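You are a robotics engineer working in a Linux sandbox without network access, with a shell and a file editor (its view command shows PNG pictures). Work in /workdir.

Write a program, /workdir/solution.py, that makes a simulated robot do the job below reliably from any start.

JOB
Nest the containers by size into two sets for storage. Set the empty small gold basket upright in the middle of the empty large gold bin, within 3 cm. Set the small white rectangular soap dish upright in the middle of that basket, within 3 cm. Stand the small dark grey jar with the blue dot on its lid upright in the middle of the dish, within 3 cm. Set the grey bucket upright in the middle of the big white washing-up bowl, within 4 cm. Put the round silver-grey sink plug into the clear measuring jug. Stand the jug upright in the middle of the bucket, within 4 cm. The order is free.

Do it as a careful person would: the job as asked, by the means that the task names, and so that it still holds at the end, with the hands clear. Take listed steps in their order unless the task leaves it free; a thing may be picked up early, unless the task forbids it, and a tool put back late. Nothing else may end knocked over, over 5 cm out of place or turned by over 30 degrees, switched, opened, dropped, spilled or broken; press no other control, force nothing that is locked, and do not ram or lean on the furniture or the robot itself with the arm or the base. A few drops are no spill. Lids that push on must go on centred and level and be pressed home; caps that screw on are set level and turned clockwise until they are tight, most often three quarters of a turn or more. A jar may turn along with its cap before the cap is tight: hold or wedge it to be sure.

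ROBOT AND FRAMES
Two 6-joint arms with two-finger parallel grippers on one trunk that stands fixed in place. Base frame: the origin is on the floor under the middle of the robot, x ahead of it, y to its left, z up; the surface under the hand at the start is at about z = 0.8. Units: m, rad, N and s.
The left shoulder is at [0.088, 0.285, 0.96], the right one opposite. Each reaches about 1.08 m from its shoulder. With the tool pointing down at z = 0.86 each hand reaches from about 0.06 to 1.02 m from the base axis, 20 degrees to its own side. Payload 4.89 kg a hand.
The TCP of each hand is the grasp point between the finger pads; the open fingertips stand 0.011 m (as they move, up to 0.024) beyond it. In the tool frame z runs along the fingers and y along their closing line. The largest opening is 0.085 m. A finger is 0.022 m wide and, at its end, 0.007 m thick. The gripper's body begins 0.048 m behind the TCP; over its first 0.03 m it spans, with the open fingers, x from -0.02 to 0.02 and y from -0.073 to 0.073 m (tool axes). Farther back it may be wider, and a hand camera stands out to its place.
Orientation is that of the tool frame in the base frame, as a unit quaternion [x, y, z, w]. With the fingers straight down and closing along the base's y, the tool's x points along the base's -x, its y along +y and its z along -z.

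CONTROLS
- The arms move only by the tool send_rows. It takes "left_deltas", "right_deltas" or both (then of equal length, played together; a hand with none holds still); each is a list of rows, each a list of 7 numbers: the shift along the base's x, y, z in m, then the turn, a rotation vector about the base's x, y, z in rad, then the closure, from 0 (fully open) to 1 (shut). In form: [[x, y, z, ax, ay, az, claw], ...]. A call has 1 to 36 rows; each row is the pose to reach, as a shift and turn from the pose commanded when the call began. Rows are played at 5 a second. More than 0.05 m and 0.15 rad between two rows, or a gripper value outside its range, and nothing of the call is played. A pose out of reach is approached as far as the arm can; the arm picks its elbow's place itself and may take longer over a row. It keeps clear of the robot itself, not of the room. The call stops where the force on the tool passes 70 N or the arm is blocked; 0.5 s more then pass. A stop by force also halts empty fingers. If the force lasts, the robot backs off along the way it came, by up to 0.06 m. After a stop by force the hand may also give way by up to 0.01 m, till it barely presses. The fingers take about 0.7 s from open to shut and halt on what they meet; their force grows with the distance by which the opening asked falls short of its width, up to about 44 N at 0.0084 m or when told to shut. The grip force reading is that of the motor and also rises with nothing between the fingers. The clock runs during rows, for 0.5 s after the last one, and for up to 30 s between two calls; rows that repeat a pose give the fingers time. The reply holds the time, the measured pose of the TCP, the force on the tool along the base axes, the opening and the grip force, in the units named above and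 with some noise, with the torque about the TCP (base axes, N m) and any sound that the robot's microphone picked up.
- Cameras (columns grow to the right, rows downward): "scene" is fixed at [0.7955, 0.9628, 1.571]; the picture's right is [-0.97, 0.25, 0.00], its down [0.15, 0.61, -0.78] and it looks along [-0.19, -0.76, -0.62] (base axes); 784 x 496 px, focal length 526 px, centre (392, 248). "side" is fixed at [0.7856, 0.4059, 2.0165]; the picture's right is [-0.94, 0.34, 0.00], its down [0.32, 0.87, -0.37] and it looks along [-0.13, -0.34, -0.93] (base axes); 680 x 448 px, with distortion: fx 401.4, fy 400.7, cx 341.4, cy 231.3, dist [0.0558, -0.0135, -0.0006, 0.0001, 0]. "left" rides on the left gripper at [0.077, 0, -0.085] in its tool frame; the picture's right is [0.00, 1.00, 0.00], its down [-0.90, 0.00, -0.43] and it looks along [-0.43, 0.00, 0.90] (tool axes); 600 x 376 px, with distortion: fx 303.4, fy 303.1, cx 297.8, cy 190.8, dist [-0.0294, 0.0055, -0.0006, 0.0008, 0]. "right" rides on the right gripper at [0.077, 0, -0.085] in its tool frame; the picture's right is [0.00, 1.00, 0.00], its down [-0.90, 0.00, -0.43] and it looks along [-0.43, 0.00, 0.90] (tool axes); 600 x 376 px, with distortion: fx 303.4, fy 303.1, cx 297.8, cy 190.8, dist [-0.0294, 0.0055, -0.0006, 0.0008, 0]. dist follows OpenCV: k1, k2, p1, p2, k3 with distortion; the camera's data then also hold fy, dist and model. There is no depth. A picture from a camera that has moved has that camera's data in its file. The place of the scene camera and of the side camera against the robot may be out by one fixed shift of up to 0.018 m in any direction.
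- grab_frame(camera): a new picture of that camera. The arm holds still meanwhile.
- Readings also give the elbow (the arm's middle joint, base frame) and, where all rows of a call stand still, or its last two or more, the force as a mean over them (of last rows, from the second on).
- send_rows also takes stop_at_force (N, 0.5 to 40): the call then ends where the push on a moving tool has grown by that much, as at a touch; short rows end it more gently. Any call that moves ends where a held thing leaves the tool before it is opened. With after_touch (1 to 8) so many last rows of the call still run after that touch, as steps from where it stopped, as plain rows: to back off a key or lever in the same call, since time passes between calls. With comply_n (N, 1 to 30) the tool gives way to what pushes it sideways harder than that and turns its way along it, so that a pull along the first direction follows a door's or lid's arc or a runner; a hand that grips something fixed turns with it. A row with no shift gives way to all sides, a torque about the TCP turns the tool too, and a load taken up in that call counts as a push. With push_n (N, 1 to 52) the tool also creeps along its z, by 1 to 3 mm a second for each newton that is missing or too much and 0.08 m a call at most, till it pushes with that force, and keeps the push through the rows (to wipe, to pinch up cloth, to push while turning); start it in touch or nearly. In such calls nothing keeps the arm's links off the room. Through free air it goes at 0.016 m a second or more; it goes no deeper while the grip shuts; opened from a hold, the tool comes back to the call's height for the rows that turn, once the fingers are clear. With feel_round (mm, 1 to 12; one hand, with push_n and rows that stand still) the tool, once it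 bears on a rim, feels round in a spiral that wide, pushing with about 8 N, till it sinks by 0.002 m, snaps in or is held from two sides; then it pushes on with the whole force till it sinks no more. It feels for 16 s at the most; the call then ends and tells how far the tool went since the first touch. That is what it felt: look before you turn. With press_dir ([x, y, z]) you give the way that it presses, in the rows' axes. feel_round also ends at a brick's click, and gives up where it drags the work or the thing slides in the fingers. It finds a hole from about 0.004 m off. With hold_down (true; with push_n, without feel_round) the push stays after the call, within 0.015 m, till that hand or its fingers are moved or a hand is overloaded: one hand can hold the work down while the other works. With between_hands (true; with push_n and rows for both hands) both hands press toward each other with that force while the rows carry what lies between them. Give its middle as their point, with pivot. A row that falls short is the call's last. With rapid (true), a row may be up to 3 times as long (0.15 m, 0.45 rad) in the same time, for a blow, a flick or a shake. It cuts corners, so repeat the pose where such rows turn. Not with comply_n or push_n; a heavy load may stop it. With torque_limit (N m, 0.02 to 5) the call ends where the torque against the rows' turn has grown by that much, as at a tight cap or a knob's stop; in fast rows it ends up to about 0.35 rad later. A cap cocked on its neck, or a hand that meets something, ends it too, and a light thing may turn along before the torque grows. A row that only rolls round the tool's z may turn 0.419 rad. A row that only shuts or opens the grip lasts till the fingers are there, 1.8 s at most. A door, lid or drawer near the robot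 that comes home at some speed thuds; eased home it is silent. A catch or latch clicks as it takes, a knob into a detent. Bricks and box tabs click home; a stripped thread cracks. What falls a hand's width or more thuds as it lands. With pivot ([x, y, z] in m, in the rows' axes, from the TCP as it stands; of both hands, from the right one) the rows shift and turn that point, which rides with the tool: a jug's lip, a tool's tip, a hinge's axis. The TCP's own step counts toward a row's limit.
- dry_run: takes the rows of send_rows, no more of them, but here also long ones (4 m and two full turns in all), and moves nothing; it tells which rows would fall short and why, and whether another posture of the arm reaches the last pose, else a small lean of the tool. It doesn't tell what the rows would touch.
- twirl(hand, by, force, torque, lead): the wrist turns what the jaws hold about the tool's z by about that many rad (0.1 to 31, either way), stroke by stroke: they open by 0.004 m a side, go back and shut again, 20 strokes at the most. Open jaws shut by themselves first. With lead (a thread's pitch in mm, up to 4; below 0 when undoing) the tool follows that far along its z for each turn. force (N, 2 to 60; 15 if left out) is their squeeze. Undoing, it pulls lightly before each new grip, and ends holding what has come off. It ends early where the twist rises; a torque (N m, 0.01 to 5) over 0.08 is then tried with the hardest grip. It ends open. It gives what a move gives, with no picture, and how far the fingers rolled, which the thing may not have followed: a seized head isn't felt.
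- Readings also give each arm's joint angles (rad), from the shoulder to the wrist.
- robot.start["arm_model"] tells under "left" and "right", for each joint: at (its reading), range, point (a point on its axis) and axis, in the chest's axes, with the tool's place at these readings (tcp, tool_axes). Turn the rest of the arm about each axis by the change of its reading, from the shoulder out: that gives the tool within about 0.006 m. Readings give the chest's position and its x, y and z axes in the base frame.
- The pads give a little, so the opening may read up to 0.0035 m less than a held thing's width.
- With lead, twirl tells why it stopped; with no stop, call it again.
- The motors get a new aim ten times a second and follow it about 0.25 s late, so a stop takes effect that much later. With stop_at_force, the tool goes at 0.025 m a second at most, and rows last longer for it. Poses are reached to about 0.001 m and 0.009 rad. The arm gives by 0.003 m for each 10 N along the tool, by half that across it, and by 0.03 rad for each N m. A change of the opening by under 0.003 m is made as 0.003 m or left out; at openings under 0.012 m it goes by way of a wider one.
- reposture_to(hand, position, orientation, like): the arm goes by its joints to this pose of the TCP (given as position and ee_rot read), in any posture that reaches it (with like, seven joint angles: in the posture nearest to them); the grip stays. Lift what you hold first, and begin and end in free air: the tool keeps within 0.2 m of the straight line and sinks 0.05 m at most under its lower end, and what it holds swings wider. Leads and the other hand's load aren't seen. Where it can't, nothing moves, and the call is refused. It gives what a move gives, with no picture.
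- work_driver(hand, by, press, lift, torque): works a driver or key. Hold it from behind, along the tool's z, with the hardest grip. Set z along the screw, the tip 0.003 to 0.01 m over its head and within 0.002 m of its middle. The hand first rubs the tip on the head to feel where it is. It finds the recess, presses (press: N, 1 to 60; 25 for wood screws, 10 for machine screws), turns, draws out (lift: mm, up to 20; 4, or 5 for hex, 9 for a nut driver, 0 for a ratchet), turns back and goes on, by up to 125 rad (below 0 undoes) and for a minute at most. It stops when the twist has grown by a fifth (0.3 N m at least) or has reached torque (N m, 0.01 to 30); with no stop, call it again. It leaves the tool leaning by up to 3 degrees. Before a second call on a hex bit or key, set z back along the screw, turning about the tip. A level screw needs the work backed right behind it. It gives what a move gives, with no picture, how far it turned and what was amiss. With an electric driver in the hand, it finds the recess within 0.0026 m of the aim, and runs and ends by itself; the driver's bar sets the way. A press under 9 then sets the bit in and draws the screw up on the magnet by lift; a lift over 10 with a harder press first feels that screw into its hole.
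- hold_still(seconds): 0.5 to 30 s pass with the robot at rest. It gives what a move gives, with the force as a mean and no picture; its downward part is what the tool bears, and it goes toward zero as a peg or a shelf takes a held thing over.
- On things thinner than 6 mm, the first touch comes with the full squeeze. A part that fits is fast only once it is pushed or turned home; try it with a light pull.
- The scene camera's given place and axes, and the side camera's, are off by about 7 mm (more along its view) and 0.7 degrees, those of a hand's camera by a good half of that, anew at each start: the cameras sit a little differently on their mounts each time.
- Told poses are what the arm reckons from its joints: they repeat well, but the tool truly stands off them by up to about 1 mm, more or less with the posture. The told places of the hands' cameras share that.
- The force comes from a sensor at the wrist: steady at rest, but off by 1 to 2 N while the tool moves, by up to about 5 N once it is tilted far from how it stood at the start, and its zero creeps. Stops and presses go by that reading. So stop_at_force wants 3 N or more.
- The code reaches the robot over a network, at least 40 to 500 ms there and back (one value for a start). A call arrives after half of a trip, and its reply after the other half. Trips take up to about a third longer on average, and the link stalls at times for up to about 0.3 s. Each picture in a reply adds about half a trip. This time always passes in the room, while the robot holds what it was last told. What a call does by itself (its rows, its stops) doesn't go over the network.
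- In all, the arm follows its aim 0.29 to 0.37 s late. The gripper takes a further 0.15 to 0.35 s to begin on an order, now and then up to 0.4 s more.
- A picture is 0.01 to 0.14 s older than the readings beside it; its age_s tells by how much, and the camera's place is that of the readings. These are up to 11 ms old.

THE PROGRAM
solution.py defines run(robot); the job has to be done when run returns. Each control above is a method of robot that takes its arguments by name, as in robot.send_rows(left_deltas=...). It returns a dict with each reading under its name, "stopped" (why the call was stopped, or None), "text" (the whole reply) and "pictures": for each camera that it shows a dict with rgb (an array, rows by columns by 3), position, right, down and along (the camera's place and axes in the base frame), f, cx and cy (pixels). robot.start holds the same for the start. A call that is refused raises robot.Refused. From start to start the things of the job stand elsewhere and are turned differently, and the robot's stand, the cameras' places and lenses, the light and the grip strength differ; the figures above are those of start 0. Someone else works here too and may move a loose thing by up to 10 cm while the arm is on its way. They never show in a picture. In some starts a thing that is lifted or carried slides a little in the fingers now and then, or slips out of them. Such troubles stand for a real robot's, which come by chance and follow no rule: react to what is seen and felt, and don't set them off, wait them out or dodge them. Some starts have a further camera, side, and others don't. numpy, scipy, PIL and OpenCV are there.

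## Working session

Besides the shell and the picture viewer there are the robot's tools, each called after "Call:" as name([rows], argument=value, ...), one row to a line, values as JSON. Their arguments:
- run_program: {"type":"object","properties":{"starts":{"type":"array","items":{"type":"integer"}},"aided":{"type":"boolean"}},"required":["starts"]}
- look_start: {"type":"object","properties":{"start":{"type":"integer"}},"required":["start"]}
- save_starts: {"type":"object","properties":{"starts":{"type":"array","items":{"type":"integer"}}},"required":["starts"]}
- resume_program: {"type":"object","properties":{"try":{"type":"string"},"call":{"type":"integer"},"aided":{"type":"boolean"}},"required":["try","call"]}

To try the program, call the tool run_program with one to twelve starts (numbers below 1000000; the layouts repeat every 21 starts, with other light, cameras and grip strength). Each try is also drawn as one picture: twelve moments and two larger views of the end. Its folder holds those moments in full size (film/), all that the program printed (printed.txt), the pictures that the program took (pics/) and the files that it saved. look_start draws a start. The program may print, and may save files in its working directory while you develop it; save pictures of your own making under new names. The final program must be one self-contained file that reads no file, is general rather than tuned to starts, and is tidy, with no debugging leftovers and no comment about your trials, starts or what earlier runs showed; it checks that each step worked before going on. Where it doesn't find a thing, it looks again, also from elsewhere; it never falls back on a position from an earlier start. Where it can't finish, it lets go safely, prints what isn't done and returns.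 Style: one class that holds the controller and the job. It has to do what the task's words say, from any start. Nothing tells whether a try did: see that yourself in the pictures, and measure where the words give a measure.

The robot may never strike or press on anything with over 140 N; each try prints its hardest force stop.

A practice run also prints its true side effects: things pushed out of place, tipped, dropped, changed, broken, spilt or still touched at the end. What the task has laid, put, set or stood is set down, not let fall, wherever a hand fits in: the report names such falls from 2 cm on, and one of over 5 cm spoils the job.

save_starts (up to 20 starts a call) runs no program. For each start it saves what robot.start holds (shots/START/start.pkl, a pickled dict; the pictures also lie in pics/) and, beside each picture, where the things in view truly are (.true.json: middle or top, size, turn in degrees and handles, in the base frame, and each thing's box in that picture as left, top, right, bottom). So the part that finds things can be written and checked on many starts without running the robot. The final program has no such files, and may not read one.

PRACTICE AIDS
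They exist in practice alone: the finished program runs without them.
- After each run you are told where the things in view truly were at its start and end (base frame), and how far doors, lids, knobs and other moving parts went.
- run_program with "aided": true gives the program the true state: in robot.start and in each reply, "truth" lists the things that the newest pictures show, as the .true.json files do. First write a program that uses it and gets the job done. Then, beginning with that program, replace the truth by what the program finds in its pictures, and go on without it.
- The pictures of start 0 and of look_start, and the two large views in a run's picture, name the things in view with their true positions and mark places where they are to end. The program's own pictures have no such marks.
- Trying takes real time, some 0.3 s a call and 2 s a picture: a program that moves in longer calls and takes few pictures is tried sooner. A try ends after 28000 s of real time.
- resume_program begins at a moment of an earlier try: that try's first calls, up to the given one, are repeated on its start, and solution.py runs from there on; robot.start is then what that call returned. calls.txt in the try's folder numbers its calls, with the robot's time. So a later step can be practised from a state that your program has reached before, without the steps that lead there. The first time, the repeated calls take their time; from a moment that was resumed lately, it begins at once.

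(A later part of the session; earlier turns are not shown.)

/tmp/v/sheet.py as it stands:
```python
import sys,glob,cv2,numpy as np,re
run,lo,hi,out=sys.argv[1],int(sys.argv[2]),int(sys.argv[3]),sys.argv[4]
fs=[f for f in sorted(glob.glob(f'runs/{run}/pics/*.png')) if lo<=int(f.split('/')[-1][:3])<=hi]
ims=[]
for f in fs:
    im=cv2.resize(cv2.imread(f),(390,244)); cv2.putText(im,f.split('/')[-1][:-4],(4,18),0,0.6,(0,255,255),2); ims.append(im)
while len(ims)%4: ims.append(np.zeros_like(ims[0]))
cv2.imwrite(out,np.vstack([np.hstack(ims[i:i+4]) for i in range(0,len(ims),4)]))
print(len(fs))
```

Call:
run_program(starts=[111,112,113,114,115,116,117,118,119,120])

```text
start 111: the program ran to its end; ended at 602 s after 238 calls; force stops 0; side effects: none; picture: runs/031_start111/film.png
truly, at the start (base frame, m): tape basket middle [0.467, 0.343, 0.859], turned -90.0 degrees; party goods bin top [1.05, 0.129, 0.803], turned -91.0 degrees; soap dish middle [0.428, 0.051, 0.81], turned -90.0 degrees; tape basket top [0.467, 0.343, 0.803], turned -90.0 degrees; cleaning putty jar middle [0.55, 0.18, 0.835], turned -90.0 degrees; soap dish top [0.428, 0.051, 0.805], turned -90.0 degrees; bucket middle [0.931, -0.177, 0.932], turned -177.0 degrees; basin top [0.577, -0.205, 0.804], turned -178.0 degrees; plug middle [0.791, -0.574, 0.813], turned 14.0 degrees; measuring jug middle [0.685, 0.05, 0.872], turned 0.0 degrees; bucket top [0.931, -0.177, 0.804], turned -177.0 degrees; washing up bowl middle [0.577, -0.205, 0.875], turned -178.0 degrees; cleaning putty jar lid middle [0.55, 0.18, 0.869], turned -90.0 degrees; empty sheet box middle [0.47, -0.52, 0.865], turned -110.0 degrees; wax crumb middle [0.66, -0.485, 0.803], turned -90.0 degrees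; wax crumb middle [0.625, -0.508, 0.803], turned 178.0 degrees
truly, at the end (base frame, m): tape basket middle [1.051, 0.118, 0.862], turned 102.0 degrees; party goods bin top [1.05, 0.129, 0.803], turned -91.0 degrees; soap dish middle [1.056, 0.117, 0.816], turned 102.0 degrees; tape basket top [1.051, 0.118, 0.806], turned 102.0 degrees; cleaning putty jar middle [1.058, 0.117, 0.846], turned 162.0 degrees; soap dish top [1.056, 0.117, 0.811], turned 102.0 degrees; bucket middle [0.571, -0.202, 0.936], turned -178.0 degrees; basin top [0.577, -0.205, 0.804], turned -178.0 degrees; plug middle [0.55, -0.204, 0.825], turned 47.0 degrees; measuring jug middle [0.566, -0.207, 0.88], turned -11.0 degrees; bucket top [0.571, -0.202, 0.808], turned -178.0 degrees; empty sheet box middle [0.47, -0.52, 0.865], turned -110.0 degrees
truly, parts that move: bucket handle turns from 93 (shut) to -93 (open) degrees: 93 at the start, 93 to 93 on the way, 93 at the end; staple remover handle turns from 0 (shut) to 16 (open) degrees: -0 at the start, -0 to -0 on the way, -0 at the end

start 112: the program ran to its end; ended at 549 s after 233 calls; force stops 0; side effects: none; picture: runs/031_start112/film.png
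truly, at the start (base frame, m): tape basket middle [0.449, 0.422, 0.859], turned -90.0 degrees; party goods bin top [1.0, 0.129, 0.803], turned -91.0 degrees; soap dish middle [0.371, 0.068, 0.81], turned -90.0 degrees; tape basket top [0.449, 0.422, 0.803], turned -90.0 degrees; cleaning putty jar middle [0.5, 0.18, 0.835], turned -90.0 degrees; soap dish top [0.371, 0.068, 0.805], turned -90.0 degrees; bucket middle [0.92, -0.18, 0.932], turned -90.0 degrees; basin top [0.478, -0.215, 0.804], turned 179.0 degrees; plug middle [0.774, -0.599, 0.813], turned -22.0 degrees; measuring jug middle [0.581, 0.052, 0.872], turned 176.0 degrees; bucket top [0.92, -0.18, 0.804], turned -90.0 degrees; cleaning putty jar lid middle [0.5, 0.18, 0.869], turned -90.0 degrees; washing up bowl middle [0.478, -0.215, 0.875], turned 179.0 degrees; bucket handle middle [0.787, -0.18, 1.038], turned to 93.0 degrees (shut 93.0, open -93.0)
truly, at the end (base frame, m): tape basket middle [1.006, 0.119, 0.862], turned 102.0 degrees; party goods bin top [1.0, 0.129, 0.803], turned -91.0 degrees; soap dish middle [1.002, 0.118, 0.816], turned 102.0 degrees; tape basket top [1.006, 0.119, 0.806], turned 102.0 degrees; cleaning putty jar middle [1.003, 0.117, 0.846], turned 132.0 degrees; soap dish top [1.002, 0.118, 0.811], turned 102.0 degrees; bucket middle [0.478, -0.218, 0.936], turned -100.0 degrees; basin top [0.478, -0.215, 0.804], turned 179.0 degrees; plug middle [0.487, -0.24, 0.825], turned -52.0 degrees; measuring jug middle [0.471, -0.232, 0.88], turned 148.0 degrees; bucket top [0.478, -0.218, 0.808], turned -100.0 degrees; bucket handle middle [0.347, -0.195, 1.042], turned to 93.0 degrees (shut 93.0, open -93.0); empty sheet box middle [0.42, -0.52, 0.865], turned -110.0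 degrees
truly, parts that move: bucket handle turns from 93 (shut) to -93 (open) degrees: 93 at the start, 93 to 93 on the way, 93 at the end; staple remover handle turns from 0 (shut) to 16 (open) degrees: -0 at the start, -0 to -0 on the way, -0 at the end

start 113: the program ran to its end; ended at 544 s after 226 calls; force stops 0; side effects: none; picture: runs/031_start113/film.png
truly, at the start (base frame, m): tape basket middle [0.394, 0.42, 0.859], turned -90.0 degrees; party goods bin top [1.0, 0.23, 0.803], turned -91.0 degrees; soap dish middle [0.412, 0.217, 0.81], turned -90.0 degrees; tape basket top [0.394, 0.42, 0.803], turned -90.0 degrees; cleaning putty jar middle [0.5, 0.28, 0.835], turned -90.0 degrees; soap dish top [0.412, 0.217, 0.805], turned -90.0 degrees; bucket middle [0.92, -0.08, 0.932], turned -90.0 degrees; basin top [0.539, -0.143, 0.804], turned 97.0 degrees; plug middle [0.583, -0.484, 0.813], turned 102.0 degrees; measuring jug middle [0.635, 0.15, 0.872], turned 0.0 degrees; bucket top [0.92, -0.08, 0.804], turned -90.0 degrees; cleaning putty jar lid middle [0.5, 0.28, 0.869], turned -90.0 degrees; washing up bowl middle [0.539, -0.143, 0.875], turned 97.0 degrees; bucket handle middle [0.787, -0.08, 1.038], turned to 93.0 degrees (shut 93.0, open -93.0); cleaning rag middle [0.634, 0.321, 0.805], its own corners [[0.57, 0.388, 0.801], [0.569, 0.385, 0.803], [0.566, 0.383, 0.805], [0.575, 0.389, 0.808]], 27% lying open; round dusting brush middle [0.758, 0.26, 0.825], turned -90.0 degrees
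truly, at the end (base frame, m): tape basket middle [1.006, 0.217, 0.862], turned 102.0 degrees; party goods bin top [1.0, 0.229, 0.803], turned -91.0 degrees; soap dish middle [1.003, 0.216, 0.816], turned 101.0 degrees; tape basket top [1.006, 0.217, 0.806], turned 102.0 degrees; cleaning putty jar middle [1.004, 0.215, 0.846], turned 131.0 degrees; soap dish top [1.003, 0.216, 0.811], turned 101.0 degrees; bucket middle [0.538, -0.144, 0.936], turned -96.0 degrees; basin top [0.539, -0.143, 0.804], turned 97.0 degrees; plug middle [0.53, -0.126, 0.825], turned 90.0 degrees; measuring jug middle [0.544, -0.133, 0.88], turned -26.0 degrees; bucket top [0.538, -0.144, 0.808], turned -96.0 degrees; empty sheet box middle [0.42, -0.42, 0.865], turned -110.0 degrees; bucket handle middle [0.406, -0.129, 1.042], turned to 93.0 degrees (shut 93.0, open -93.0)
truly, parts that move: bucket handle turns from 93 (shut) to -93 (open) degrees: 93 at the start, 93 to 93 on the way, 93 at the end; staple remover handle turns from 0 (shut) to 16 (open) degrees: -0 at the start, -0 to -0 on the way, -0 at the end

start 114: the program ran to its end; ended at 663 s after 277 calls; force stops 0; side effects: none; picture: runs/031_start114/film.png
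truly, at the start (base frame, m): tape basket middle [0.423, 0.475, 0.859], turned -90.0 degrees; party goods bin top [1.0, 0.179, 0.803], turned -91.0 degrees; soap dish middle [0.4, 0.067, 0.81], turned -90.0 degrees; tape basket top [0.423, 0.475, 0.803], turned -90.0 degrees; cleaning putty jar middle [0.5, 0.23, 0.835], turned -90.0 degrees; soap dish top [0.4, 0.067, 0.805], turned -90.0 degrees; bucket middle [0.92, -0.13, 0.932], turned -90.0 degrees; basin top [0.449, -0.211, 0.804], turned -170.0 degrees; plug middle [0.528, -0.526, 0.813], turned -102.0 degrees; measuring jug middle [0.561, 0.054, 0.872], turned 1.0 degrees; bucket top [0.92, -0.13, 0.804], turned -90.0 degrees; washing up bowl middle [0.449, -0.211, 0.875], turned -170.0 degrees; bucket handle middle [0.787, -0.13, 1.038], turned to 93.0 degrees (shut 93.0, open -93.0); cleaning putty jar lid middle [0.5, 0.23, 0.869], turned -90.0 degrees
truly, at the end (base frame, m): tape basket middle [1.003, 0.168, 0.862], turned 101.0 degrees; party goods bin top [1.0, 0.179, 0.803], turned -91.0 degrees; soap dish middle [1.0, 0.167, 0.816], turned 101.0 degrees; tape basket top [1.003, 0.168, 0.806], turned 101.0 degrees; cleaning putty jar middle [1.001, 0.167, 0.846], turned 131.0 degrees; soap dish top [1.0, 0.167, 0.811], turned 101.0 degrees; bucket middle [0.472, -0.213, 0.936], turned -118.0 degrees; basin top [0.449, -0.211, 0.804], turned -170.0 degrees; plug middle [0.458, -0.22, 0.825], turned -48.0 degrees; measuring jug middle [0.471, -0.227, 0.88], turned -18.0 degrees; bucket top [0.472, -0.213, 0.808], turned -118.0 degrees; empty sheet box middle [0.42, -0.47, 0.865], turned -110.0 degrees; bucket handle middle [0.355, -0.15, 1.042], turned to 93.0 degrees (shut 93.0, open -93.0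)
truly, parts that move: bucket handle turns from 93 (shut) to -93 (open) degrees: 93 at the start, 93 to 93 on the way, 93 at the end; staple remover handle turns from 0 (shut) to 16 (open) degrees: -0 at the start, -0 to -0 on the way, -0 at the end

start 115: the program ran to its end; ended at 610 s after 228 calls; force stops 0; side effects: none; picture: runs/031_start115/film.png
truly, at the start (base frame, m): tape basket middle [0.343, 0.428, 0.859], turned -90.0 degrees; party goods bin top [0.95, 0.13, 0.803], turned -91.0 degrees; soap dish middle [0.314, 0.049, 0.81], turned -90.0 degrees; tape basket top [0.343, 0.428, 0.803], turned -90.0 degrees; cleaning putty jar middle [0.45, 0.18, 0.835], turned -90.0 degrees; soap dish top [0.314, 0.049, 0.805], turned -90.0 degrees; bucket middle [0.87, -0.18, 0.932], turned -90.0 degrees; basin top [0.423, -0.213, 0.804], turned 91.0 degrees; plug middle [0.72, -0.579, 0.813], turned -75.0 degrees; measuring jug middle [0.585, 0.05, 0.872], turned 0.0 degrees; bucket top [0.87, -0.18, 0.804], turned -90.0 degrees; cleaning putty jar lid middle [0.45, 0.18, 0.869], turned -90.0 degrees; washing up bowl middle [0.423, -0.213, 0.875], turned 91.0 degrees; cleaning rag middle [0.584, 0.221, 0.805], its own corners [[0.52, 0.288, 0.801], [0.519, 0.285, 0.803], [0.516, 0.283, 0.805], [0.525, 0.289, 0.808]], 27% lying open; round dusting brush middle [0.708, 0.16, 0.825], turned -90.0 degrees; bucket handle middle [0.737, -0.18, 1.038], turned to 93.0 degrees (shut 93.0, open -93.0)
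truly, at the end (base frame, m): tape basket middle [0.953, 0.118, 0.862], turned 101.0 degrees; party goods bin top [0.95, 0.129, 0.803], turned -91.0 degrees; soap dish middle [0.95, 0.117, 0.816], turned 101.0 degrees; tape basket top [0.953, 0.118, 0.806], turned 101.0 degrees; cleaning putty jar middle [0.951, 0.116, 0.846], turned 147.0 degrees; soap dish top [0.95, 0.117, 0.811], turned 101.0 degrees; bucket middle [0.416, -0.218, 0.936], turned -90.0 degrees; basin top [0.423, -0.213, 0.804], turned 91.0 degrees; plug middle [0.402, -0.201, 0.825], turned -42.0 degrees; measuring jug middle [0.419, -0.206, 0.88], turned -17.0 degrees; bucket top [0.416, -0.218, 0.808], turned -90.0 degrees; bucket handle middle [0.283, -0.218, 1.042], turned to 93.0 degrees (shut 93.0, open -93.0); empty sheet box middle [0.37, -0.52, 0.865], turned -110.0 degrees; cleaning rag middle [0.57, 0.476, 0.836], its own corners [[0.6, 0.549, 0.806], [0.596, 0.546, 0.805], [0.592, 0.546, 0.804], [0.582, 0.549, 0.804]], 11% lying open; cleaning rag middle [0.583, 0.474, 0.836], its own corners [[0.614, 0.541, 0.805], [0.611, 0.539, 0.804], [0.607, 0.539, 0.804], [0.601, 0.542, 0.807]], 13% lying open; cleaning rag middle [0.595, 0.479, 0.835], its own corners [[0.629, 0.544, 0.805], [0.626, 0.541, 0.804], [0.622, 0.541, 0.804], [0.616, 0.545, 0.806]], 15% lying open
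truly, parts that move: bucket handle turns from 93 (shut) to -93 (open) degrees: 93 at the start, 93 to 93 on the way, 93 at the end; staple remover handle turns from 0 (shut) to 16 (open) degrees: -0 at the start, -0 to -0 on the way, -0 at the end

start 116: the program ran to its end; ended at 604 s after 252 calls; force stops 0; side effects: none; picture: runs/031_start116/film.png
truly, at the start (base frame, m): tape basket middle [0.511, 0.521, 0.859], turned -90.0 degrees; party goods bin top [1.05, 0.18, 0.803], turned -91.0 degrees; soap dish middle [0.508, 0.101, 0.81], turned -90.0 degrees; tape basket top [0.511, 0.521, 0.803], turned -90.0 degrees; cleaning putty jar middle [0.55, 0.23, 0.835], turned -90.0 degrees; soap dish top [0.508, 0.101, 0.805], turned -90.0 degrees; bucket middle [0.936, -0.136, 0.932], turned 3.0 degrees; basin top [0.57, -0.18, 0.804], turned -90.0 degrees; plug middle [0.821, -0.549, 0.813], turned 111.0 degrees; measuring jug middle [0.685, 0.1, 0.872], turned 0.0 degrees; bucket top [0.936, -0.136, 0.804], turned 3.0 degrees; cleaning putty jar lid middle [0.55, 0.23, 0.869], turned -90.0 degrees; washing up bowl middle [0.57, -0.18, 0.875], turned -90.0 degrees
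truly, at the end (base frame, m): tape basket middle [1.058, 0.168, 0.862], turned 102.0 degrees; party goods bin top [1.05, 0.179, 0.803], turned -91.0 degrees; soap dish middle [1.054, 0.167, 0.816], turned 102.0 degrees; tape basket top [1.058, 0.168, 0.806], turned 102.0 degrees; cleaning putty jar middle [1.054, 0.166, 0.846], turned 132.0 degrees; soap dish top [1.054, 0.167, 0.811], turned 102.0 degrees; bucket middle [0.565, -0.188, 0.936], turned 0.0 degrees; basin top [0.57, -0.18, 0.804], turned -90.0 degrees; plug middle [0.551, -0.165, 0.825], turned 111.0 degrees; measuring jug middle [0.566, -0.175, 0.88], turned -18.0 degrees; bucket top [0.565, -0.188, 0.808], turned 0.0 degrees; bucket handle middle [0.565, -0.32, 1.042], turned to 93.0 degrees (shut 93.0, open -93.0); empty sheet box middle [0.47, -0.47, 0.865], turned -110.0 degrees
truly, parts that move: bucket handle turns from 93 (shut) to -93 (open) degrees: 93 at the start, 93 to 93 on the way, 93 at the end; staple remover handle turns from 0 (shut) to 16 (open) degrees: -0 at the start, -0 to -0 on the way, -0 at the end

start 117: the program ran to its end; ended at 611 s after 233 calls; force stops 0; side effects: none; picture: runs/031_start117/film.png
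truly, at the start (base frame, m): tape basket middle [0.447, 0.443, 0.859], turned -90.0 degrees; party goods bin top [1.0, 0.129, 0.803], turned -91.0 degrees; soap dish middle [0.363, 0.151, 0.81], turned -90.0 degrees; tape basket top [0.447, 0.443, 0.803], turned -90.0 degrees; cleaning putty jar middle [0.5, 0.18, 0.835], turned -90.0 degrees; soap dish top [0.363, 0.151, 0.805], turned -90.0 degrees; bucket middle [0.92, -0.18, 0.932], turned -90.0 degrees; basin top [0.555, -0.241, 0.804], turned -92.0 degrees; plug middle [0.738, -0.586, 0.813], turned -157.0 degrees; measuring jug middle [0.543, 0.054, 0.872], turned 164.0 degrees; bucket top [0.92, -0.18, 0.804], turned -90.0 degrees; cleaning putty jar lid middle [0.5, 0.18, 0.869], turned -90.0 degrees; cleaning rag middle [0.634, 0.221, 0.805], its own corners [[0.57, 0.288, 0.801], [0.569, 0.284, 0.803], [0.566, 0.283, 0.805], [0.575, 0.289, 0.808]], 27% lying open; washing up bowl middle [0.555, -0.241, 0.875], turned -92.0 degrees; bucket handle middle [0.787, -0.18, 1.038], turned to 93.0 degrees (shut 93.0, open -93.0); round dusting brush middle [0.758, 0.16, 0.825], turned -90.0 degrees
truly, at the end (base frame, m): tape basket middle [1.005, 0.117, 0.862], turned 102.0 degrees; party goods bin top [1.0, 0.129, 0.803], turned -91.0 degrees; soap dish middle [1.001, 0.117, 0.816], turned 102.0 degrees; tape basket top [1.005, 0.117, 0.806], turned 102.0 degrees; cleaning putty jar middle [1.004, 0.117, 0.846], turned 163.0 degrees; soap dish top [1.001, 0.117, 0.811], turned 102.0 degrees; bucket middle [0.548, -0.24, 0.936], turned -88.0 degrees; basin top [0.555, -0.241, 0.804], turned -92.0 degrees; plug middle [0.541, -0.256, 0.825], turned 138.0 degrees; measuring jug middle [0.536, -0.246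, 0.88], turned 120.0 degrees; bucket top [0.548, -0.24, 0.808], turned -88.0 degrees; bucket handle middle [0.416, -0.245, 1.042], turned to 93.0 degrees (shut 93.0, open -93.0); empty sheet box middle [0.42, -0.52, 0.865], turned -110.0 degrees
truly, parts that move: bucket handle turns from 93 (shut) to -93 (open) degrees: 93 at the start, 93 to 93 on the way, 93 at the end; staple remover handle turns from 0 (shut) to 16 (open) degrees: -0 at the start, -0 to -0 on the way, -0 at the end

start 118: the program ran to its end; ended at 573 s after 230 calls; force stops 0; side effects: none; picture: runs/031_start118/film.png
truly, at the start (base frame, m): tape basket middle [0.488, 0.394, 0.859], turned -90.0 degrees; party goods bin top [1.05, 0.129, 0.803], turned -91.0 degrees; soap dish middle [0.412, 0.155, 0.81], turned -90.0 degrees; tape basket top [0.488, 0.394, 0.803], turned -90.0 degrees; cleaning putty jar middle [0.55, 0.18, 0.835], turned -90.0 degrees; soap dish top [0.412, 0.155, 0.805], turned -90.0 degrees; bucket middle [0.929, -0.183, 0.932], turned -1.0 degrees; basin top [0.522, -0.197, 0.804], turned 0.0 degrees; plug middle [0.782, -0.572, 0.813], turned -149.0 degrees; measuring jug middle [0.685, 0.05, 0.872], turned 0.0 degrees; bucket top [0.929, -0.183, 0.804], turned -1.0 degrees; cleaning putty jar lid middle [0.55, 0.18, 0.869], turned -90.0 degrees; washing up bowl middle [0.522, -0.197, 0.875], turned 0.0 degrees; cleaning rag middle [0.67, 0.476, 0.836], its own corners [[0.7, 0.549, 0.806], [0.696, 0.546, 0.805], [0.692, 0.546, 0.804], [0.682, 0.549, 0.804]], 11% lying open; cleaning rag middle [0.684, 0.221, 0.805], its own corners [[0.62, 0.288, 0.801], [0.619, 0.284, 0.803], [0.616, 0.283, 0.805], [0.625, 0.289, 0.808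]], 27% lying open; cleaning rag middle [0.683, 0.473, 0.836], its own corners [[0.714, 0.541, 0.805], [0.711, 0.539, 0.804], [0.707, 0.539, 0.804], [0.701, 0.542, 0.807]], 13% lying open
truly, at the end (base frame, m): tape basket middle [1.052, 0.118, 0.862], turned 101.0 degrees; party goods bin top [1.05, 0.129, 0.803], turned -91.0 degrees; soap dish middle [1.049, 0.116, 0.816], turned 101.0 degrees; tape basket top [1.052, 0.118, 0.806], turned 101.0 degrees; cleaning putty jar middle [1.049, 0.114, 0.846], turned 131.0 degrees; soap dish top [1.049, 0.116, 0.811], turned 101.0 degrees; bucket middle [0.516, -0.205, 0.936], turned 0.0 degrees; basin top [0.522, -0.197, 0.804], turned 0.0 degrees; plug middle [0.503, -0.19, 0.825], turned -124.0 degrees; measuring jug middle [0.515, -0.196, 0.88], turned -21.0 degrees; bucket top [0.516, -0.205, 0.808], turned 0.0 degrees; bucket handle middle [0.517, -0.337, 1.042], turned to 93.0 degrees (shut 93.0, open -93.0); empty sheet box middle [0.47, -0.52, 0.865], turned -110.0 degrees
truly, parts that move: bucket handle turns from 93 (shut) to -93 (open) degrees: 93 at the start, 93 to 93 on the way, 93 at the end; staple remover handle turns from 0 (shut) to 16 (open) degrees: -0 at the start, -0 to -0 on the way, -0 at the end

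start 119: the program ran to its end; ended at 586 s after 247 calls; force stops 0; side effects: none; picture: runs/031_start119/film.png
truly, at the start (base frame, m): tape basket middle [0.465, 0.429, 0.859], turned -90.0 degrees; party goods bin top [1.05, 0.129, 0.803], turned -91.0 degrees; soap dish middle [0.395, 0.1, 0.81], turned -90.0 degrees; tape basket top [0.465, 0.429, 0.803], turned -90.0 degrees; cleaning putty jar middle [0.55, 0.18, 0.835], turned -90.0 degrees; soap dish top [0.395, 0.1, 0.805], turned -90.0 degrees; bucket middle [0.97, -0.18, 0.932], turned -90.0 degrees; basin top [0.548, -0.254, 0.804], turned -168.0 degrees; plug middle [0.606, -0.593, 0.813], turned -114.0 degrees; measuring jug middle [0.685, 0.05, 0.872], turned 0.0 degrees; bucket top [0.97, -0.18, 0.804], turned -90.0 degrees; washing up bowl middle [0.548, -0.254, 0.875], turned -168.0 degrees; cleaning putty jar lid middle [0.55, 0.18, 0.869], turned -90.0 degrees; bucket handle middle [0.837, -0.18, 1.038], turned to 93.0 degrees (shut 93.0, open -93.0); cleaning rag middle [0.684, 0.221, 0.805], its own corners [[0.62, 0.288, 0.801], [0.619, 0.284, 0.803], [0.616, 0.283, 0.805], [0.625, 0.289, 0.808]], 27% lying open; cleaning rag middle [0.67, 0.476, 0.836], its own corners [[0.7, 0.549, 0.806], [0.696, 0.546, 0.805], [0.692, 0.546, 0.804], [0.682, 0.549, 0.804]], 11% lying open
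truly, at the end (base frame, m): tape basket middle [1.055, 0.116, 0.862], turned 102.0 degrees; party goods bin top [1.05, 0.129, 0.803], turned -91.0 degrees; soap dish middle [1.057, 0.117, 0.816], turned 102.0 degrees; tape basket top [1.055, 0.116, 0.806], turned 102.0 degrees; cleaning putty jar middle [1.057, 0.118, 0.846], turned 132.0 degrees; soap dish top [1.057, 0.117, 0.811], turned 102.0 degrees; bucket middle [0.545, -0.252, 0.936], turned -94.0 degrees; basin top [0.548, -0.254, 0.804], turned -168.0 degrees; plug middle [0.53, -0.235, 0.825], turned -120.0 degrees; measuring jug middle [0.547, -0.242, 0.88], turned -21.0 degrees; bucket top [0.545, -0.252, 0.808], turned -94.0 degrees; bucket handle middle [0.412, -0.244, 1.042], turned to 93.0 degrees (shut 93.0, open -93.0); empty sheet box middle [0.47, -0.52, 0.865], turned -110.0 degrees; washing up bowl middle [0.548, -0.254, 0.875], turned -168.0 degrees
truly, parts that move: bucket handle turns from 93 (shut) to -93 (open) degrees: 93 at the start, 93 to 93 on the way, 93 at the end; staple remover handle turns from 0 (shut) to 16 (open) degrees: -0 at the start, -0 to -0 on the way, -0 at the end

start 120: the program ran to its end; ended at 564 s after 233 calls; force stops 0; side effects: none; picture: runs/031_start120/film.png
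truly, at the start (base frame, m): tape basket middle [0.459, 0.504, 0.859], turned -90.0 degrees; party goods bin top [1.0, 0.18, 0.803], turned -91.0 degrees; soap dish middle [0.33, 0.183, 0.81], turned -90.0 degrees; tape basket top [0.459, 0.504, 0.803], turned -90.0 degrees; cleaning putty jar middle [0.5, 0.23, 0.835], turned -90.0 degrees; soap dish top [0.33, 0.183, 0.805], turned -90.0 degrees; bucket middle [0.92, -0.13, 0.932], turned -90.0 degrees; basin top [0.52, -0.18, 0.804], turned -90.0 degrees; plug middle [0.734, -0.545, 0.813], turned -71.0 degrees; measuring jug middle [0.635, 0.1, 0.872], turned 0.0 degrees; bucket top [0.92, -0.13, 0.804], turned -90.0 degrees; cleaning putty jar lid middle [0.5, 0.23, 0.869], turned -90.0 degrees; cleaning rag middle [0.62, 0.526, 0.836], its own corners [[0.65, 0.599, 0.806], [0.646, 0.596, 0.805], [0.642, 0.596, 0.804], [0.632, 0.599, 0.804]], 11% lying open; cleaning rag middle [0.633, 0.524, 0.836], its own corners [[0.664, 0.591, 0.805], [0.661, 0.589, 0.804], [0.657, 0.589, 0.804], [0.651, 0.592, 0.807]], 13% lying open; cleaning rag middle [0.645, 0.529, 0.835], its own corners [[0.679, 0.594, 0.805], [0.676, 0.591, 0.804], [0.672, 0.591, 0.804], [0.666, 0.595, 0.806]], 15% lying open; washing up bowl middle [0.52, -0.18, 0.875], turned -90.0 degrees
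truly, at the end (base frame, m): tape basket middle [1.005, 0.169, 0.862], turned 102.0 degrees; party goods bin top [1.0, 0.179, 0.803], turned -91.0 degrees; soap dish middle [1.007, 0.169, 0.816], turned 102.0 degrees; tape basket top [1.005, 0.169, 0.806], turned 102.0 degrees; cleaning putty jar middle [1.009, 0.167, 0.846], turned 147.0 degrees; soap dish top [1.007, 0.169, 0.811], turned 102.0 degrees; bucket middle [0.509, -0.182, 0.936], turned -86.0 degrees; basin top [0.52, -0.18, 0.804], turned -90.0 degrees; plug middle [0.491, -0.167, 0.825], turned -86.0 degrees; measuring jug middle [0.509, -0.172, 0.88], turned -14.0 degrees; bucket top [0.509, -0.182, 0.808], turned -86.0 degrees; bucket handle middle [0.376, -0.191, 1.042], turned to 93.0 degrees (shut 93.0, open -93.0); empty sheet box middle [0.42, -0.47, 0.865], turned -110.0 degrees
truly, parts that move: bucket handle turns from 93 (shut) to -93 (open) degrees: 93 at the start, 93 to 93 on the way, 93 at the end; staple remover handle turns from 0 (shut) to 16 (open) degrees: -0 at the start, -0 to -0 on the way, -0 at the end
```

```bash
cd /workdir; python3 - <<'E'
import numpy as np
# bin, basket, dish, jar, bowl, bucket, jug, plug (true end positions)
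D={111:[(1.05,.129),(1.051,.118),(1.056,.117),(1.058,.117),(.577,-.205),(.571,-.202),(.566,-.207),(.55,-.204)],
112:[(1.0,.129),(1.006,.119),(1.002,.118),(1.003,.117),(.478,-.215),(.478,-.218),(.471,-.232),(.487,-.24)],
113:[(1.0,.229),(1.006,.217),(1.003,.216),(1.004,.215),(.539,-.143),(.538,-.144),(.544,-.133),(.53,-.126)],
114:[(1.0,.179),(1.003,.168),(1.0,.167),(1.001,.167),(.449,-.211),(.472,-.213),(.471,-.227),(.458,-.22)],
115:[(.95,.129),(.953,.118),(.95,.117),(.951,.116),(.423,-.213),(.416,-.218),(.419,-.206),(.402,-.201)],
116:[(1.05,.179),(1.058,.168),(1.054,.167),(1.054,.166),(.57,-.18),(.565,-.188),(.566,-.175),(.551,-.165)],
117:[(1.0,.129),(1.005,.117),(1.001,.117),(1.004,.117),(.555,-.241),(.548,-.24),(.536,-.246),(.541,-.256)],
118:[(1.05,.129),(1.052,.118),(1.049,.116),(1.049,.114),(.522,-.197),(.516,-.205),(.515,-.196),(.503,-.19)],
119:[(1.05,.129),(1.055,.116),(1.057,.117),(1.057,.118),(.548,-.254),(.545,-.252),(.547,-.242),(.53,-.235)],
120:[(1.0,.179),(1.005,.169),(1.007,.169),(1.009,.167),(.52,-.18),(.509,-.182),(.509,-.172),(.491,-.167)]}
print('start basket dish jar bucket jug plug (cm)')
for s,p in D.items():
    p=np.array(p); print(s,[round(100*float(np.linalg.norm(p[a]-p[a+1])),1) for a in (0,1,2,4,5,6)])
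E
for s in 111 112 113 114 115 116 117 118 119 120; do echo "== $s $(cat runs/031_start$s/printed.txt)"; awk '{c=substr($4,1,1); if(c=="s")c="."; else if (c=="g") c="P"; printf "%s", c} END{print ""}' runs/031_start$s/calls.txt | cut -c24-; done
```

```text
start basket dish jar bucket jug plug (cm)
111 [1.1, 0.5, 0.2, 0.7, 0.7, 1.6]
112 [1.2, 0.4, 0.1, 0.3, 1.6, 1.8]
113 [1.3, 0.3, 0.1, 0.1, 1.3, 1.6]
114 [1.1, 0.3, 0.1, 2.3, 1.4, 1.5]
115 [1.1, 0.3, 0.1, 0.9, 1.2, 1.8]
116 [1.4, 0.4, 0.1, 0.9, 1.3, 1.8]
117 [1.3, 0.4, 0.3, 0.7, 1.3, 1.1]
118 [1.1, 0.4, 0.2, 1.0, 0.9, 1.3]
119 [1.4, 0.2, 0.1, 0.4, 1.0, 1.8]
120 [1.1, 0.2, 0.3, 1.1, 1.0, 1.9]
== 111 
P.P.P.P.P.P.P..P..P...P.....P.P.P.P.P.P..P.....P.....P.P.P..P.P.P.P.P.P...P..P...P........P.P.P.P.P.P.P.P.P...P.....P.......P.P.P.P.P.P..P..P...P......P.P.P.P.P.P..P..P.P.P.P.P...P..P....P.......P..P.P..P.P.P.P.P.P.
== 112 
P.P.P.P.P.P.P..P..P...P.....P.P.P.P.P.P..P.....P.....P.P.P..P.P.P.P.P.P..P..P...P.......P.P.P.P.P.P.P.P.P...P.....P......P.P.P.P.P.P..P..P...P......P.P.P.P.P.P..P.P.P.P.P.P...P..P....P.......P.P.P..P.P.P.P.P.P.
== 113 
P.P.P.P.P.P.P..P..P...P.....P.P.P.P.P.P..P.....P.....P.P.P..P.P.P.P.P.P..P..P...P.......P.P.P.P.P.P.P.P.P...P.....P......P.P.P.P.P.P..P..P...P......P.P.P..P.P.P.P.P.P...P..P....P......P.P.P..P.P.P.P.P.P.
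== 114 
P.P.P.P.P.P.P..P..P...P.....P.P.P.P.P.P..P.....P.....P.P.P..P.P.P.P.P.P..P..P.......P.P.P.P.P.P..P..P...P.......P.P.P.P.P.P.P.P.P...P.....P.......P.P.P.P.P.P.P.P.P..P..P...P.P.P.P.P.P..P..P...P......P.P.P..P.P.P.P.P.P...P..P....P......P.P.P..P.P.P.P.P.P.
== 115 
P.P.P.P.P.P.P..P..P...P.....P.P.P.P.P.P..P.....P.....P.P.P..P.P.P.P.P.P...P..P...P.......P.P.P.P.P.P.P.P.P...P.....P......P.P.P.P.P.P..P..P...P......P.P.P..P.P.P.P.P.P...P..P....P.......P.P.P..P.P.P.P.P.P.
== 116 
P.P.P.P.P.P.P..P..P.....P.P.P.P.P.P..P..P...P.....P.P.P.P.P.P..P.....P.....P.P.P..P.P.P.P.P.P..P..P...P........P.P.P.P.P.P.P.P.P...P.....P.......P.P.P.P.P.P..P..P...P......P.P.P..P.P.P.P.P.P...P..P....P........P.P.P..P.P.P.P.P.P.
== 117 
P.P.P.P.P.P.P..P..P...P.....P.P.P.P.P.P..P.....P.....P.P.P..P.P.P.P.P.P..P..P...P.......P.P.P.P.P.P.P.P.P...P.....P......P.P.P.P.P.P..P..P...P......P.P.P.P.P.P..P.P.P.P.P.P...P..P....P.......P.P.P..P.P.P.P.P.P.
== 118 
P.P.P.P.P.P.P..P..P...P.....P.P.P.P.P.P..P.....P.....P.P.P..P.P.P.P.P.P...P..P...P.......P.P.P.P.P.P.P.P.P...P.....P......P.P.P.P.P.P..P..P...P......P.P.P..P..P.P.P.P.P...P..P....P.......P..P.P..P.P.P.P.P.P.
== 119 
P.P.P.P.P.P.P..P....P.P.P.P.P.P..P..P...P.....P.P.P.P.P.P..P.....P.....P.P.P..P.P.P.P.P.P..P..P...P.......P.P.P.P.P.P.P.P.P...P.....P......P.P.P.P.P.P..P..P...P......P.P.P..P..P.P.P.P.P...P..P....P.......P..P.P..P.P.P.P.P.P.
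== 120 
P.P.P.P.P.P.P..P..P...P.....P.P.P.P.P.P..P.....P.....P.P.P..P.P.P.P.P.P..P..P...P.......P.P.P.P.P.P.P.P.P...P.....P......P.P.P.P.P.P..P..P...P......P.P.P..P.P.P.P.P.P...P..P....P......P.P.P..P.P.P.P.P.P.P..P.P.
```

View /workdir/runs/031_start114/film.png

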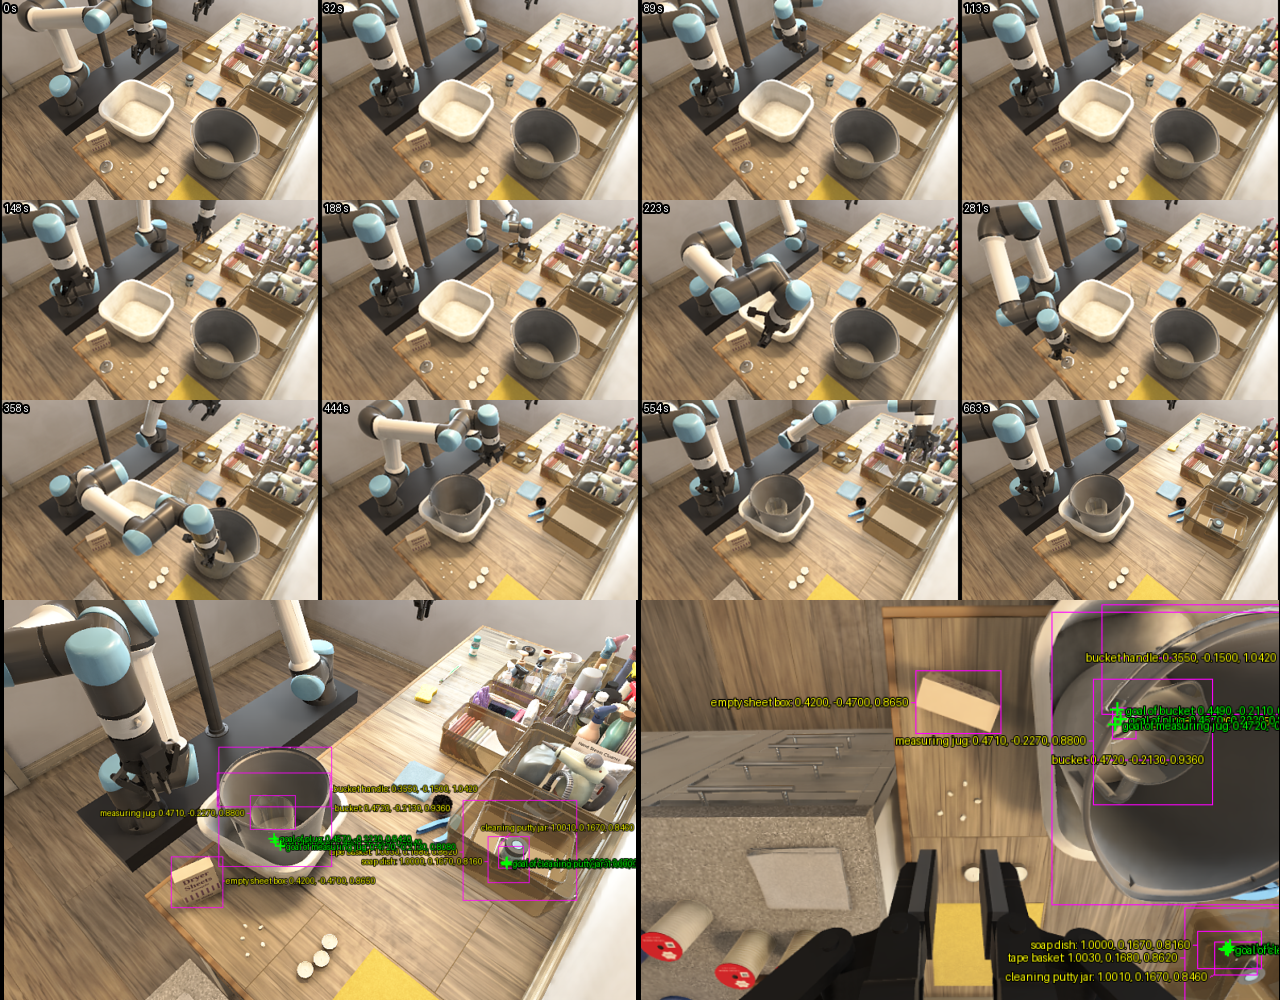

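```bash
cd /workdir; p(){ echo "$1:"; sed -n $2,$3p runs/031_start$1/calls.txt | awk '{printf "%s:%s:%s ", $1,$2,substr($4,1,1)}'; echo; }; p 114 96 110; p 114 186 202; p 116 37 50; p 119 37 46; ls runs/031_start114/pics/*.png | xargs -n1 basename | sed 's/.png//' | sed -n 38,90p | tr '\n' ' '; cat > solution.py <<'E'
def run(robot):
    print(robot.start.get('text'))
E
```

```text
114:
96:234.4:s 97:234.7:g 98:239.3:s 99:240.9:s 100:241.2:g 101:243.5:s 102:245.7:s 103:247.2:s 104:249.1:s 105:250.8:s 106:253.3:s 107:257.2:s 108:257.4:g 109:259.4:s 110:259.6:g 
114:
186:438.1:g 187:443.7:s 188:446.6:s 189:446.8:g 190:451.5:s 191:453.4:s 192:453.6:g 193:456.0:s 194:458.5:s 195:463.3:s 196:463.5:g 197:465.6:s 198:465.8:g 199:467.8:s 200:468.0:g 201:473.6:s 202:473.8:g 
116:
37:99.1:s 38:101.8:s 39:102.0:g 40:106.4:s 41:108.2:s 42:108.3:g 43:110.4:s 44:111.7:s 45:113.5:s 46:115.8:s 47:119.3:s 48:119.4:g 49:121.3:s 50:121.4:g 
119:
37:92.9:s 38:95.5:s 39:95.6:g 40:99.9:s 41:101.1:s 42:103.4:s 43:106.8:s 44:106.8:g 45:108.7:s 46:108.7:g 
110_right 112_right 114_right 117_right 120_right 124_right 133_right 135_right 137_right 140_right 142_right 144_right 148_right 151_right 156_right 165_right 167_right 169_right 171_right 173_right 176_right 178_right 180_right 182_right 187_right 194_left 203_right 205_right 207_right 210_right 212_right 214_right 216_right 218_right 220_right 224_right 227_right 231_right 233_right 236_right 238_right 240_right 242_right 245_right 249_right 253_right 261_right 263_right 265_right 268_left 270_left 273_left 275_left 
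```

Call:
resume_program(try="031_start114", call=102)

```text
start 114: the program ran to its end; ended at 246 s after 0 calls; force stops 0; side effects: none; picture: runs/032_start114/film.png
truly, at the start (base frame, m): tape basket middle [0.423, 0.475, 0.859], turned -90.0 degrees; party goods bin top [1.0, 0.179, 0.803], turned -91.0 degrees; soap dish middle [0.4, 0.067, 0.81], turned -90.0 degrees; tape basket top [0.423, 0.475, 0.803], turned -90.0 degrees; cleaning putty jar middle [0.5, 0.23, 0.835], turned -90.0 degrees; soap dish top [0.4, 0.067, 0.805], turned -90.0 degrees; bucket middle [0.92, -0.13, 0.932], turned -90.0 degrees; basin top [0.449, -0.211, 0.804], turned -170.0 degrees; plug middle [0.528, -0.526, 0.813], turned -102.0 degrees; measuring jug middle [0.561, 0.054, 0.872], turned 1.0 degrees; bucket top [0.92, -0.13, 0.804], turned -90.0 degrees; washing up bowl middle [0.449, -0.211, 0.875], turned -170.0 degrees; bucket handle middle [0.787, -0.13, 1.038], turned to 93.0 degrees (shut 93.0, open -93.0); cleaning putty jar lid middle [0.5, 0.23, 0.869], turned -90.0 degrees
truly, at the end (base frame, m): tape basket middle [0.423, 0.475, 0.859], turned -90.0 degrees; party goods bin top [1.0, 0.179, 0.803], turned -91.0 degrees; soap dish middle [0.426, 0.474, 0.813], turned -90.0 degrees; tape basket top [0.423, 0.475, 0.803], turned -90.0 degrees; cleaning putty jar middle [0.425, 0.474, 0.843], turned -60.0 degrees; soap dish top [0.426, 0.474, 0.808], turned -90.0 degrees; bucket middle [0.92, -0.13, 0.932], turned -90.0 degrees; basin top [0.449, -0.211, 0.804], turned -170.0 degrees; plug middle [0.516, -0.508, 0.816], turned -107.0 degrees; measuring jug middle [0.561, 0.054, 0.872], turned 1.0 degrees; bucket top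 [0.92, -0.13, 0.804], turned -90.0 degrees; empty sheet box middle [0.42, -0.47, 0.865], turned -110.0 degrees; wax crumb middle [0.595, -0.485, 0.803], turned 44.0 degrees; wax crumb middle [0.575, -0.458, 0.803], turned 178.0 degrees; wax crumb middle [0.635, -0.505, 0.803], turned 111.0 degrees; wax crumb middle [0.61, -0.435, 0.803], turned -90.0 degrees
truly, parts that move: bucket handle turns from 93 (shut) to -93 (open) degrees: 93 at the start, 93 to 93 on the way, 93 at the end; staple remover handle turns from 0 (shut) to 16 (open) degrees: -0 at the start, -0 to -0 on the way, -0 at the end
time_s: 245.7
left_position: [0.4396, 0.4694, 1.2503]
left_ee_rot: [0.004, 1.0, 0.0, -0.002]
left_ft_force: [-0.1, -0.1, 0.1]
left_moment: [0.01, -0.02, 0.0]
left_width: 0.0825
left_grasp_force: 0.1
left_joint angles: [-0.485, -0.267, 0.0, 1.52, 1.248, 1.573, -0.492]
left_elbow: [-0.0361, 0.361, 1.3699]
right_position: [0.5279, -0.5253, 0.9966]
right_ee_rot: [0.966, 0.259, 0.001, 0.003]
right_ft_force: [0.2, 0.1, -0.5]
right_moment: [-0.02, 0.04, 0.0]
right_width: 0.0
right_grasp_force: 26.3
right_joint angles: [-0.503, -0.009, 0.0, 1.965, 1.962, 1.574, 2.115]
right_elbow: [0.06, -0.4118, 1.385]
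right joints allow a turn about the tool's z of: [0.873, -5.061]
chest position: [0.0001, 0.0, 0.9599]
chest axes: [[1.0, 0.0, 0.0], [0.0, 1.0, 0.0], [0.0, 0.0, 1.0]]
stopped in row 8 (right hand): the held thing left the tool; the commanded pose is now the measured one
```

Call:
resume_program(try="031_start116", call=44)

```text
start 116: the program ran to its end; ended at 112 s after 0 calls; force stops 0; side effects: none; picture: runs/033_start116/film.png
truly, at the start (base frame, m): tape basket middle [0.511, 0.521, 0.859], turned -90.0 degrees; party goods bin top [1.05, 0.18, 0.803], turned -91.0 degrees; soap dish middle [0.508, 0.101, 0.81], turned -90.0 degrees; tape basket top [0.511, 0.521, 0.803], turned -90.0 degrees; cleaning putty jar middle [0.55, 0.23, 0.835], turned -90.0 degrees; soap dish top [0.508, 0.101, 0.805], turned -90.0 degrees; bucket middle [0.936, -0.136, 0.932], turned 3.0 degrees; basin top [0.57, -0.18, 0.804], turned -90.0 degrees; plug middle [0.821, -0.549, 0.813], turned 111.0 degrees; measuring jug middle [0.685, 0.1, 0.872], turned 0.0 degrees; bucket top [0.936, -0.136, 0.804], turned 3.0 degrees; cleaning putty jar lid middle [0.55, 0.23, 0.869], turned -90.0 degrees; washing up bowl middle [0.57, -0.18, 0.875], turned -90.0 degrees
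truly, at the end (base frame, m): tape basket middle [0.511, 0.521, 0.859], turned -90.0 degrees; party goods bin top [1.05, 0.18, 0.803], turned -91.0 degrees; soap dish middle [0.497, 0.1, 0.81], turned -90.0 degrees; tape basket top [0.511, 0.521, 0.803], turned -90.0 degrees; cleaning putty jar middle [0.55, 0.23, 0.835], turned -90.0 degrees; soap dish top [0.497, 0.1, 0.805], turned -90.0 degrees; bucket middle [0.936, -0.136, 0.932], turned 3.0 degrees; basin top [0.57, -0.18, 0.804], turned -90.0 degrees; plug middle [0.821, -0.549, 0.813], turned 111.0 degrees; measuring jug middle [0.685, 0.1, 0.872], turned 0.0 degrees; bucket top [0.936, -0.136, 0.804], turned 3.0 degrees; cleaning putty jar lid middle [0.55, 0.23, 0.869], turned -90.0 degrees; cleaning rag middle [0.684, 0.271, 0.805], its own corners [[0.62, 0.338, 0.801], [0.619, 0.335, 0.803], [0.616, 0.333, 0.805], [0.625, 0.339, 0.808]], 27% lying open; washing up bowl middle [0.57, -0.18, 0.875], turned -90.0 degrees; round dusting brush middle [0.808, 0.21, 0.825], turned -90.0 degrees; staple remover handle middle [0.831, 0.142, 0.812], turned to -0.0 degrees (shut 0.0, open 16.0)
truly, parts that move: bucket handle turns from 93 (shut) to -93 (open) degrees: 93 at the start, 93 to 93 on the way, 93 at the end; staple remover handle turns from 0 (shut) to 16 (open) degrees: -0 at the start, -0 to -0 on the way, -0 at the end
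time_s: 111.7
left_position: [0.4679, 0.1021, 0.9091]
left_ee_rot: [0.705, 0.705, 0.052, -0.048]
left_ft_force: [-0.9, 0.0, -0.3]
left_moment: [0.0, -0.11, -0.03]
left_width: 0.0
left_grasp_force: 25.1
left_joint angles: [0.461, 0.229, 0.0, 1.936, 2.107, 1.698, -1.107]
left_elbow: [0.1429, 0.3709, 1.3739]
right_position: [0.44, -0.4703, 1.2503]
right_ee_rot: [-0.002, 1.0, 0.001, -0.001]
right_ft_force: [-0.7, -1.2, -0.2]
right_moment: [0.18, -0.08, 0.0]
right_width: 0.0852
right_grasp_force: 0.0
right_joint angles: [-0.489, -0.267, 0.0, 1.52, 1.251, 1.571, -0.492]
right_elbow: [-0.036, -0.3609, 1.37]
left joints allow a turn about the tool's z of: [1.92, -4.014]
chest position: [-0.0002, -0.0, 0.9599]
chest axes: [[1.0, -0.0001, 0.0003], [0.0001, 1.0, 0.0], [-0.0003, 0.0, 1.0]]
stopped in row 4 (left hand): the held thing left the tool; the commanded pose is now the measured one
```

Call:
resume_program(try="031_start119", call=40)

```text
start 119: the program ran to its end; ended at 100 s after 0 calls; force stops 0; side effects: soap dish is still touched; picture: runs/034_start119/film.png
truly, at the start (base frame, m): tape basket middle [0.465, 0.429, 0.859], turned -90.0 degrees; party goods bin top [1.05, 0.129, 0.803], turned -91.0 degrees; soap dish middle [0.395, 0.1, 0.81], turned -90.0 degrees; tape basket top [0.465, 0.429, 0.803], turned -90.0 degrees; cleaning putty jar middle [0.55, 0.18, 0.835], turned -90.0 degrees; soap dish top [0.395, 0.1, 0.805], turned -90.0 degrees; bucket middle [0.97, -0.18, 0.932], turned -90.0 degrees; basin top [0.548, -0.254, 0.804], turned -168.0 degrees; plug middle [0.606, -0.593, 0.813], turned -114.0 degrees; measuring jug middle [0.685, 0.05, 0.872], turned 0.0 degrees; bucket top [0.97, -0.18, 0.804], turned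 -90.0 degrees; washing up bowl middle [0.548, -0.254, 0.875], turned -168.0 degrees; cleaning putty jar lid middle [0.55, 0.18, 0.869], turned -90.0 degrees; bucket handle middle [0.837, -0.18, 1.038], turned to 93.0 degrees (shut 93.0, open -93.0); cleaning rag middle [0.684, 0.221, 0.805], its own corners [[0.62, 0.288, 0.801], [0.619, 0.284, 0.803], [0.616, 0.283, 0.805], [0.625, 0.289, 0.808]], 27% lying open; cleaning rag middle [0.67, 0.476, 0.836], its own corners [[0.7, 0.549, 0.806], [0.696, 0.546, 0.805], [0.692, 0.546, 0.804], [0.682, 0.549, 0.804]], 11% lying open
truly, at the end (base frame, m): tape basket middle [0.465, 0.429, 0.859], turned -90.0 degrees; party goods bin top [1.05, 0.129, 0.803], turned -91.0 degrees; soap dish middle [0.425, 0.058, 0.81], turned -89.0 degrees; tape basket top [0.465, 0.429, 0.803], turned -90.0 degrees; cleaning putty jar middle [0.55, 0.18, 0.835], turned -90.0 degrees; soap dish top [0.425, 0.058, 0.805], turned -89.0 degrees; bucket middle [0.97, -0.18, 0.932], turned -90.0 degrees; basin top [0.548, -0.254, 0.804], turned -168.0 degrees; plug middle [0.606, -0.593, 0.813], turned -114.0 degrees; measuring jug middle [0.685, 0.05, 0.872], turned 0.0 degrees; bucket top [0.97, -0.18, 0.804], turned -90.0 degrees; cleaning putty jar lid middle [0.55, 0.18, 0.869], turned -90.0 degrees; cleaning rag middle [0.684, 0.221, 0.805], its own corners [[0.62, 0.288, 0.801], [0.619, 0.284, 0.803], [0.616, 0.283, 0.805], [0.625, 0.289, 0.808]], 27% lying open; washing up bowl middle [0.548, -0.254, 0.875], turned -168.0 degrees; round dusting brush middle [0.808, 0.16, 0.825], turned -90.0 degrees; empty sheet box middle [0.47, -0.52, 0.865], turned -110.0 degrees
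truly, parts that move: bucket handle turns from 93 (shut) to -93 (open) degrees: 93 at the start, 93 to 93 on the way, 93 at the end
time_s: 99.9
left_position: [0.4363, 0.0987, 0.8382]
left_ee_rot: [0.704, 0.707, 0.05, -0.05]
left_ft_force: [-0.2, 0.7, 0.9]
left_moment: [-0.14, -0.07, 0.01]
left_width: 0.0299
left_grasp_force: 0.6
left_joint angles: [0.496, 0.304, 0.0, 2.066, 2.302, 1.695, -1.068]
left_elbow: [0.168, 0.3541, 1.3659]
right_position: [0.44, -0.4699, 1.2502]
right_ee_rot: [0.0, 1.0, 0.0, 0.0]
right_ft_force: [-0.7, -0.2, 0.2]
right_moment: [0.02, -0.1, 0.0]
right_width: 0.0853
right_grasp_force: 0.0
right_joint angles: [-0.489, -0.271, 0.0, 1.524, 1.253, 1.571, -0.487]
right_elbow: [-0.0371, -0.3612, 1.3698]
left joints allow a turn about the tool's z of: [1.92, -4.014]
chest position: [-0.0001, -0.0001, 0.9599]
chest axes: [[1.0, 0.0, 0.0], [0.0, 1.0, 0.0], [0.0, 0.0, 1.0]]
stopped in row 18 (left hand): the force on the tool changed by as much as was asked; the commanded pose now lies on the row's line, as far along as the tool got
```

```bash
cd /workdir; cp dev/final_b.py solution.py; cmp solution.py runs/031_start114/solution.py && echo restored; python3 /tmp/v/sheet.py 031_start114 203 265 /tmp/v/s.png
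```

```text
restored
23
```

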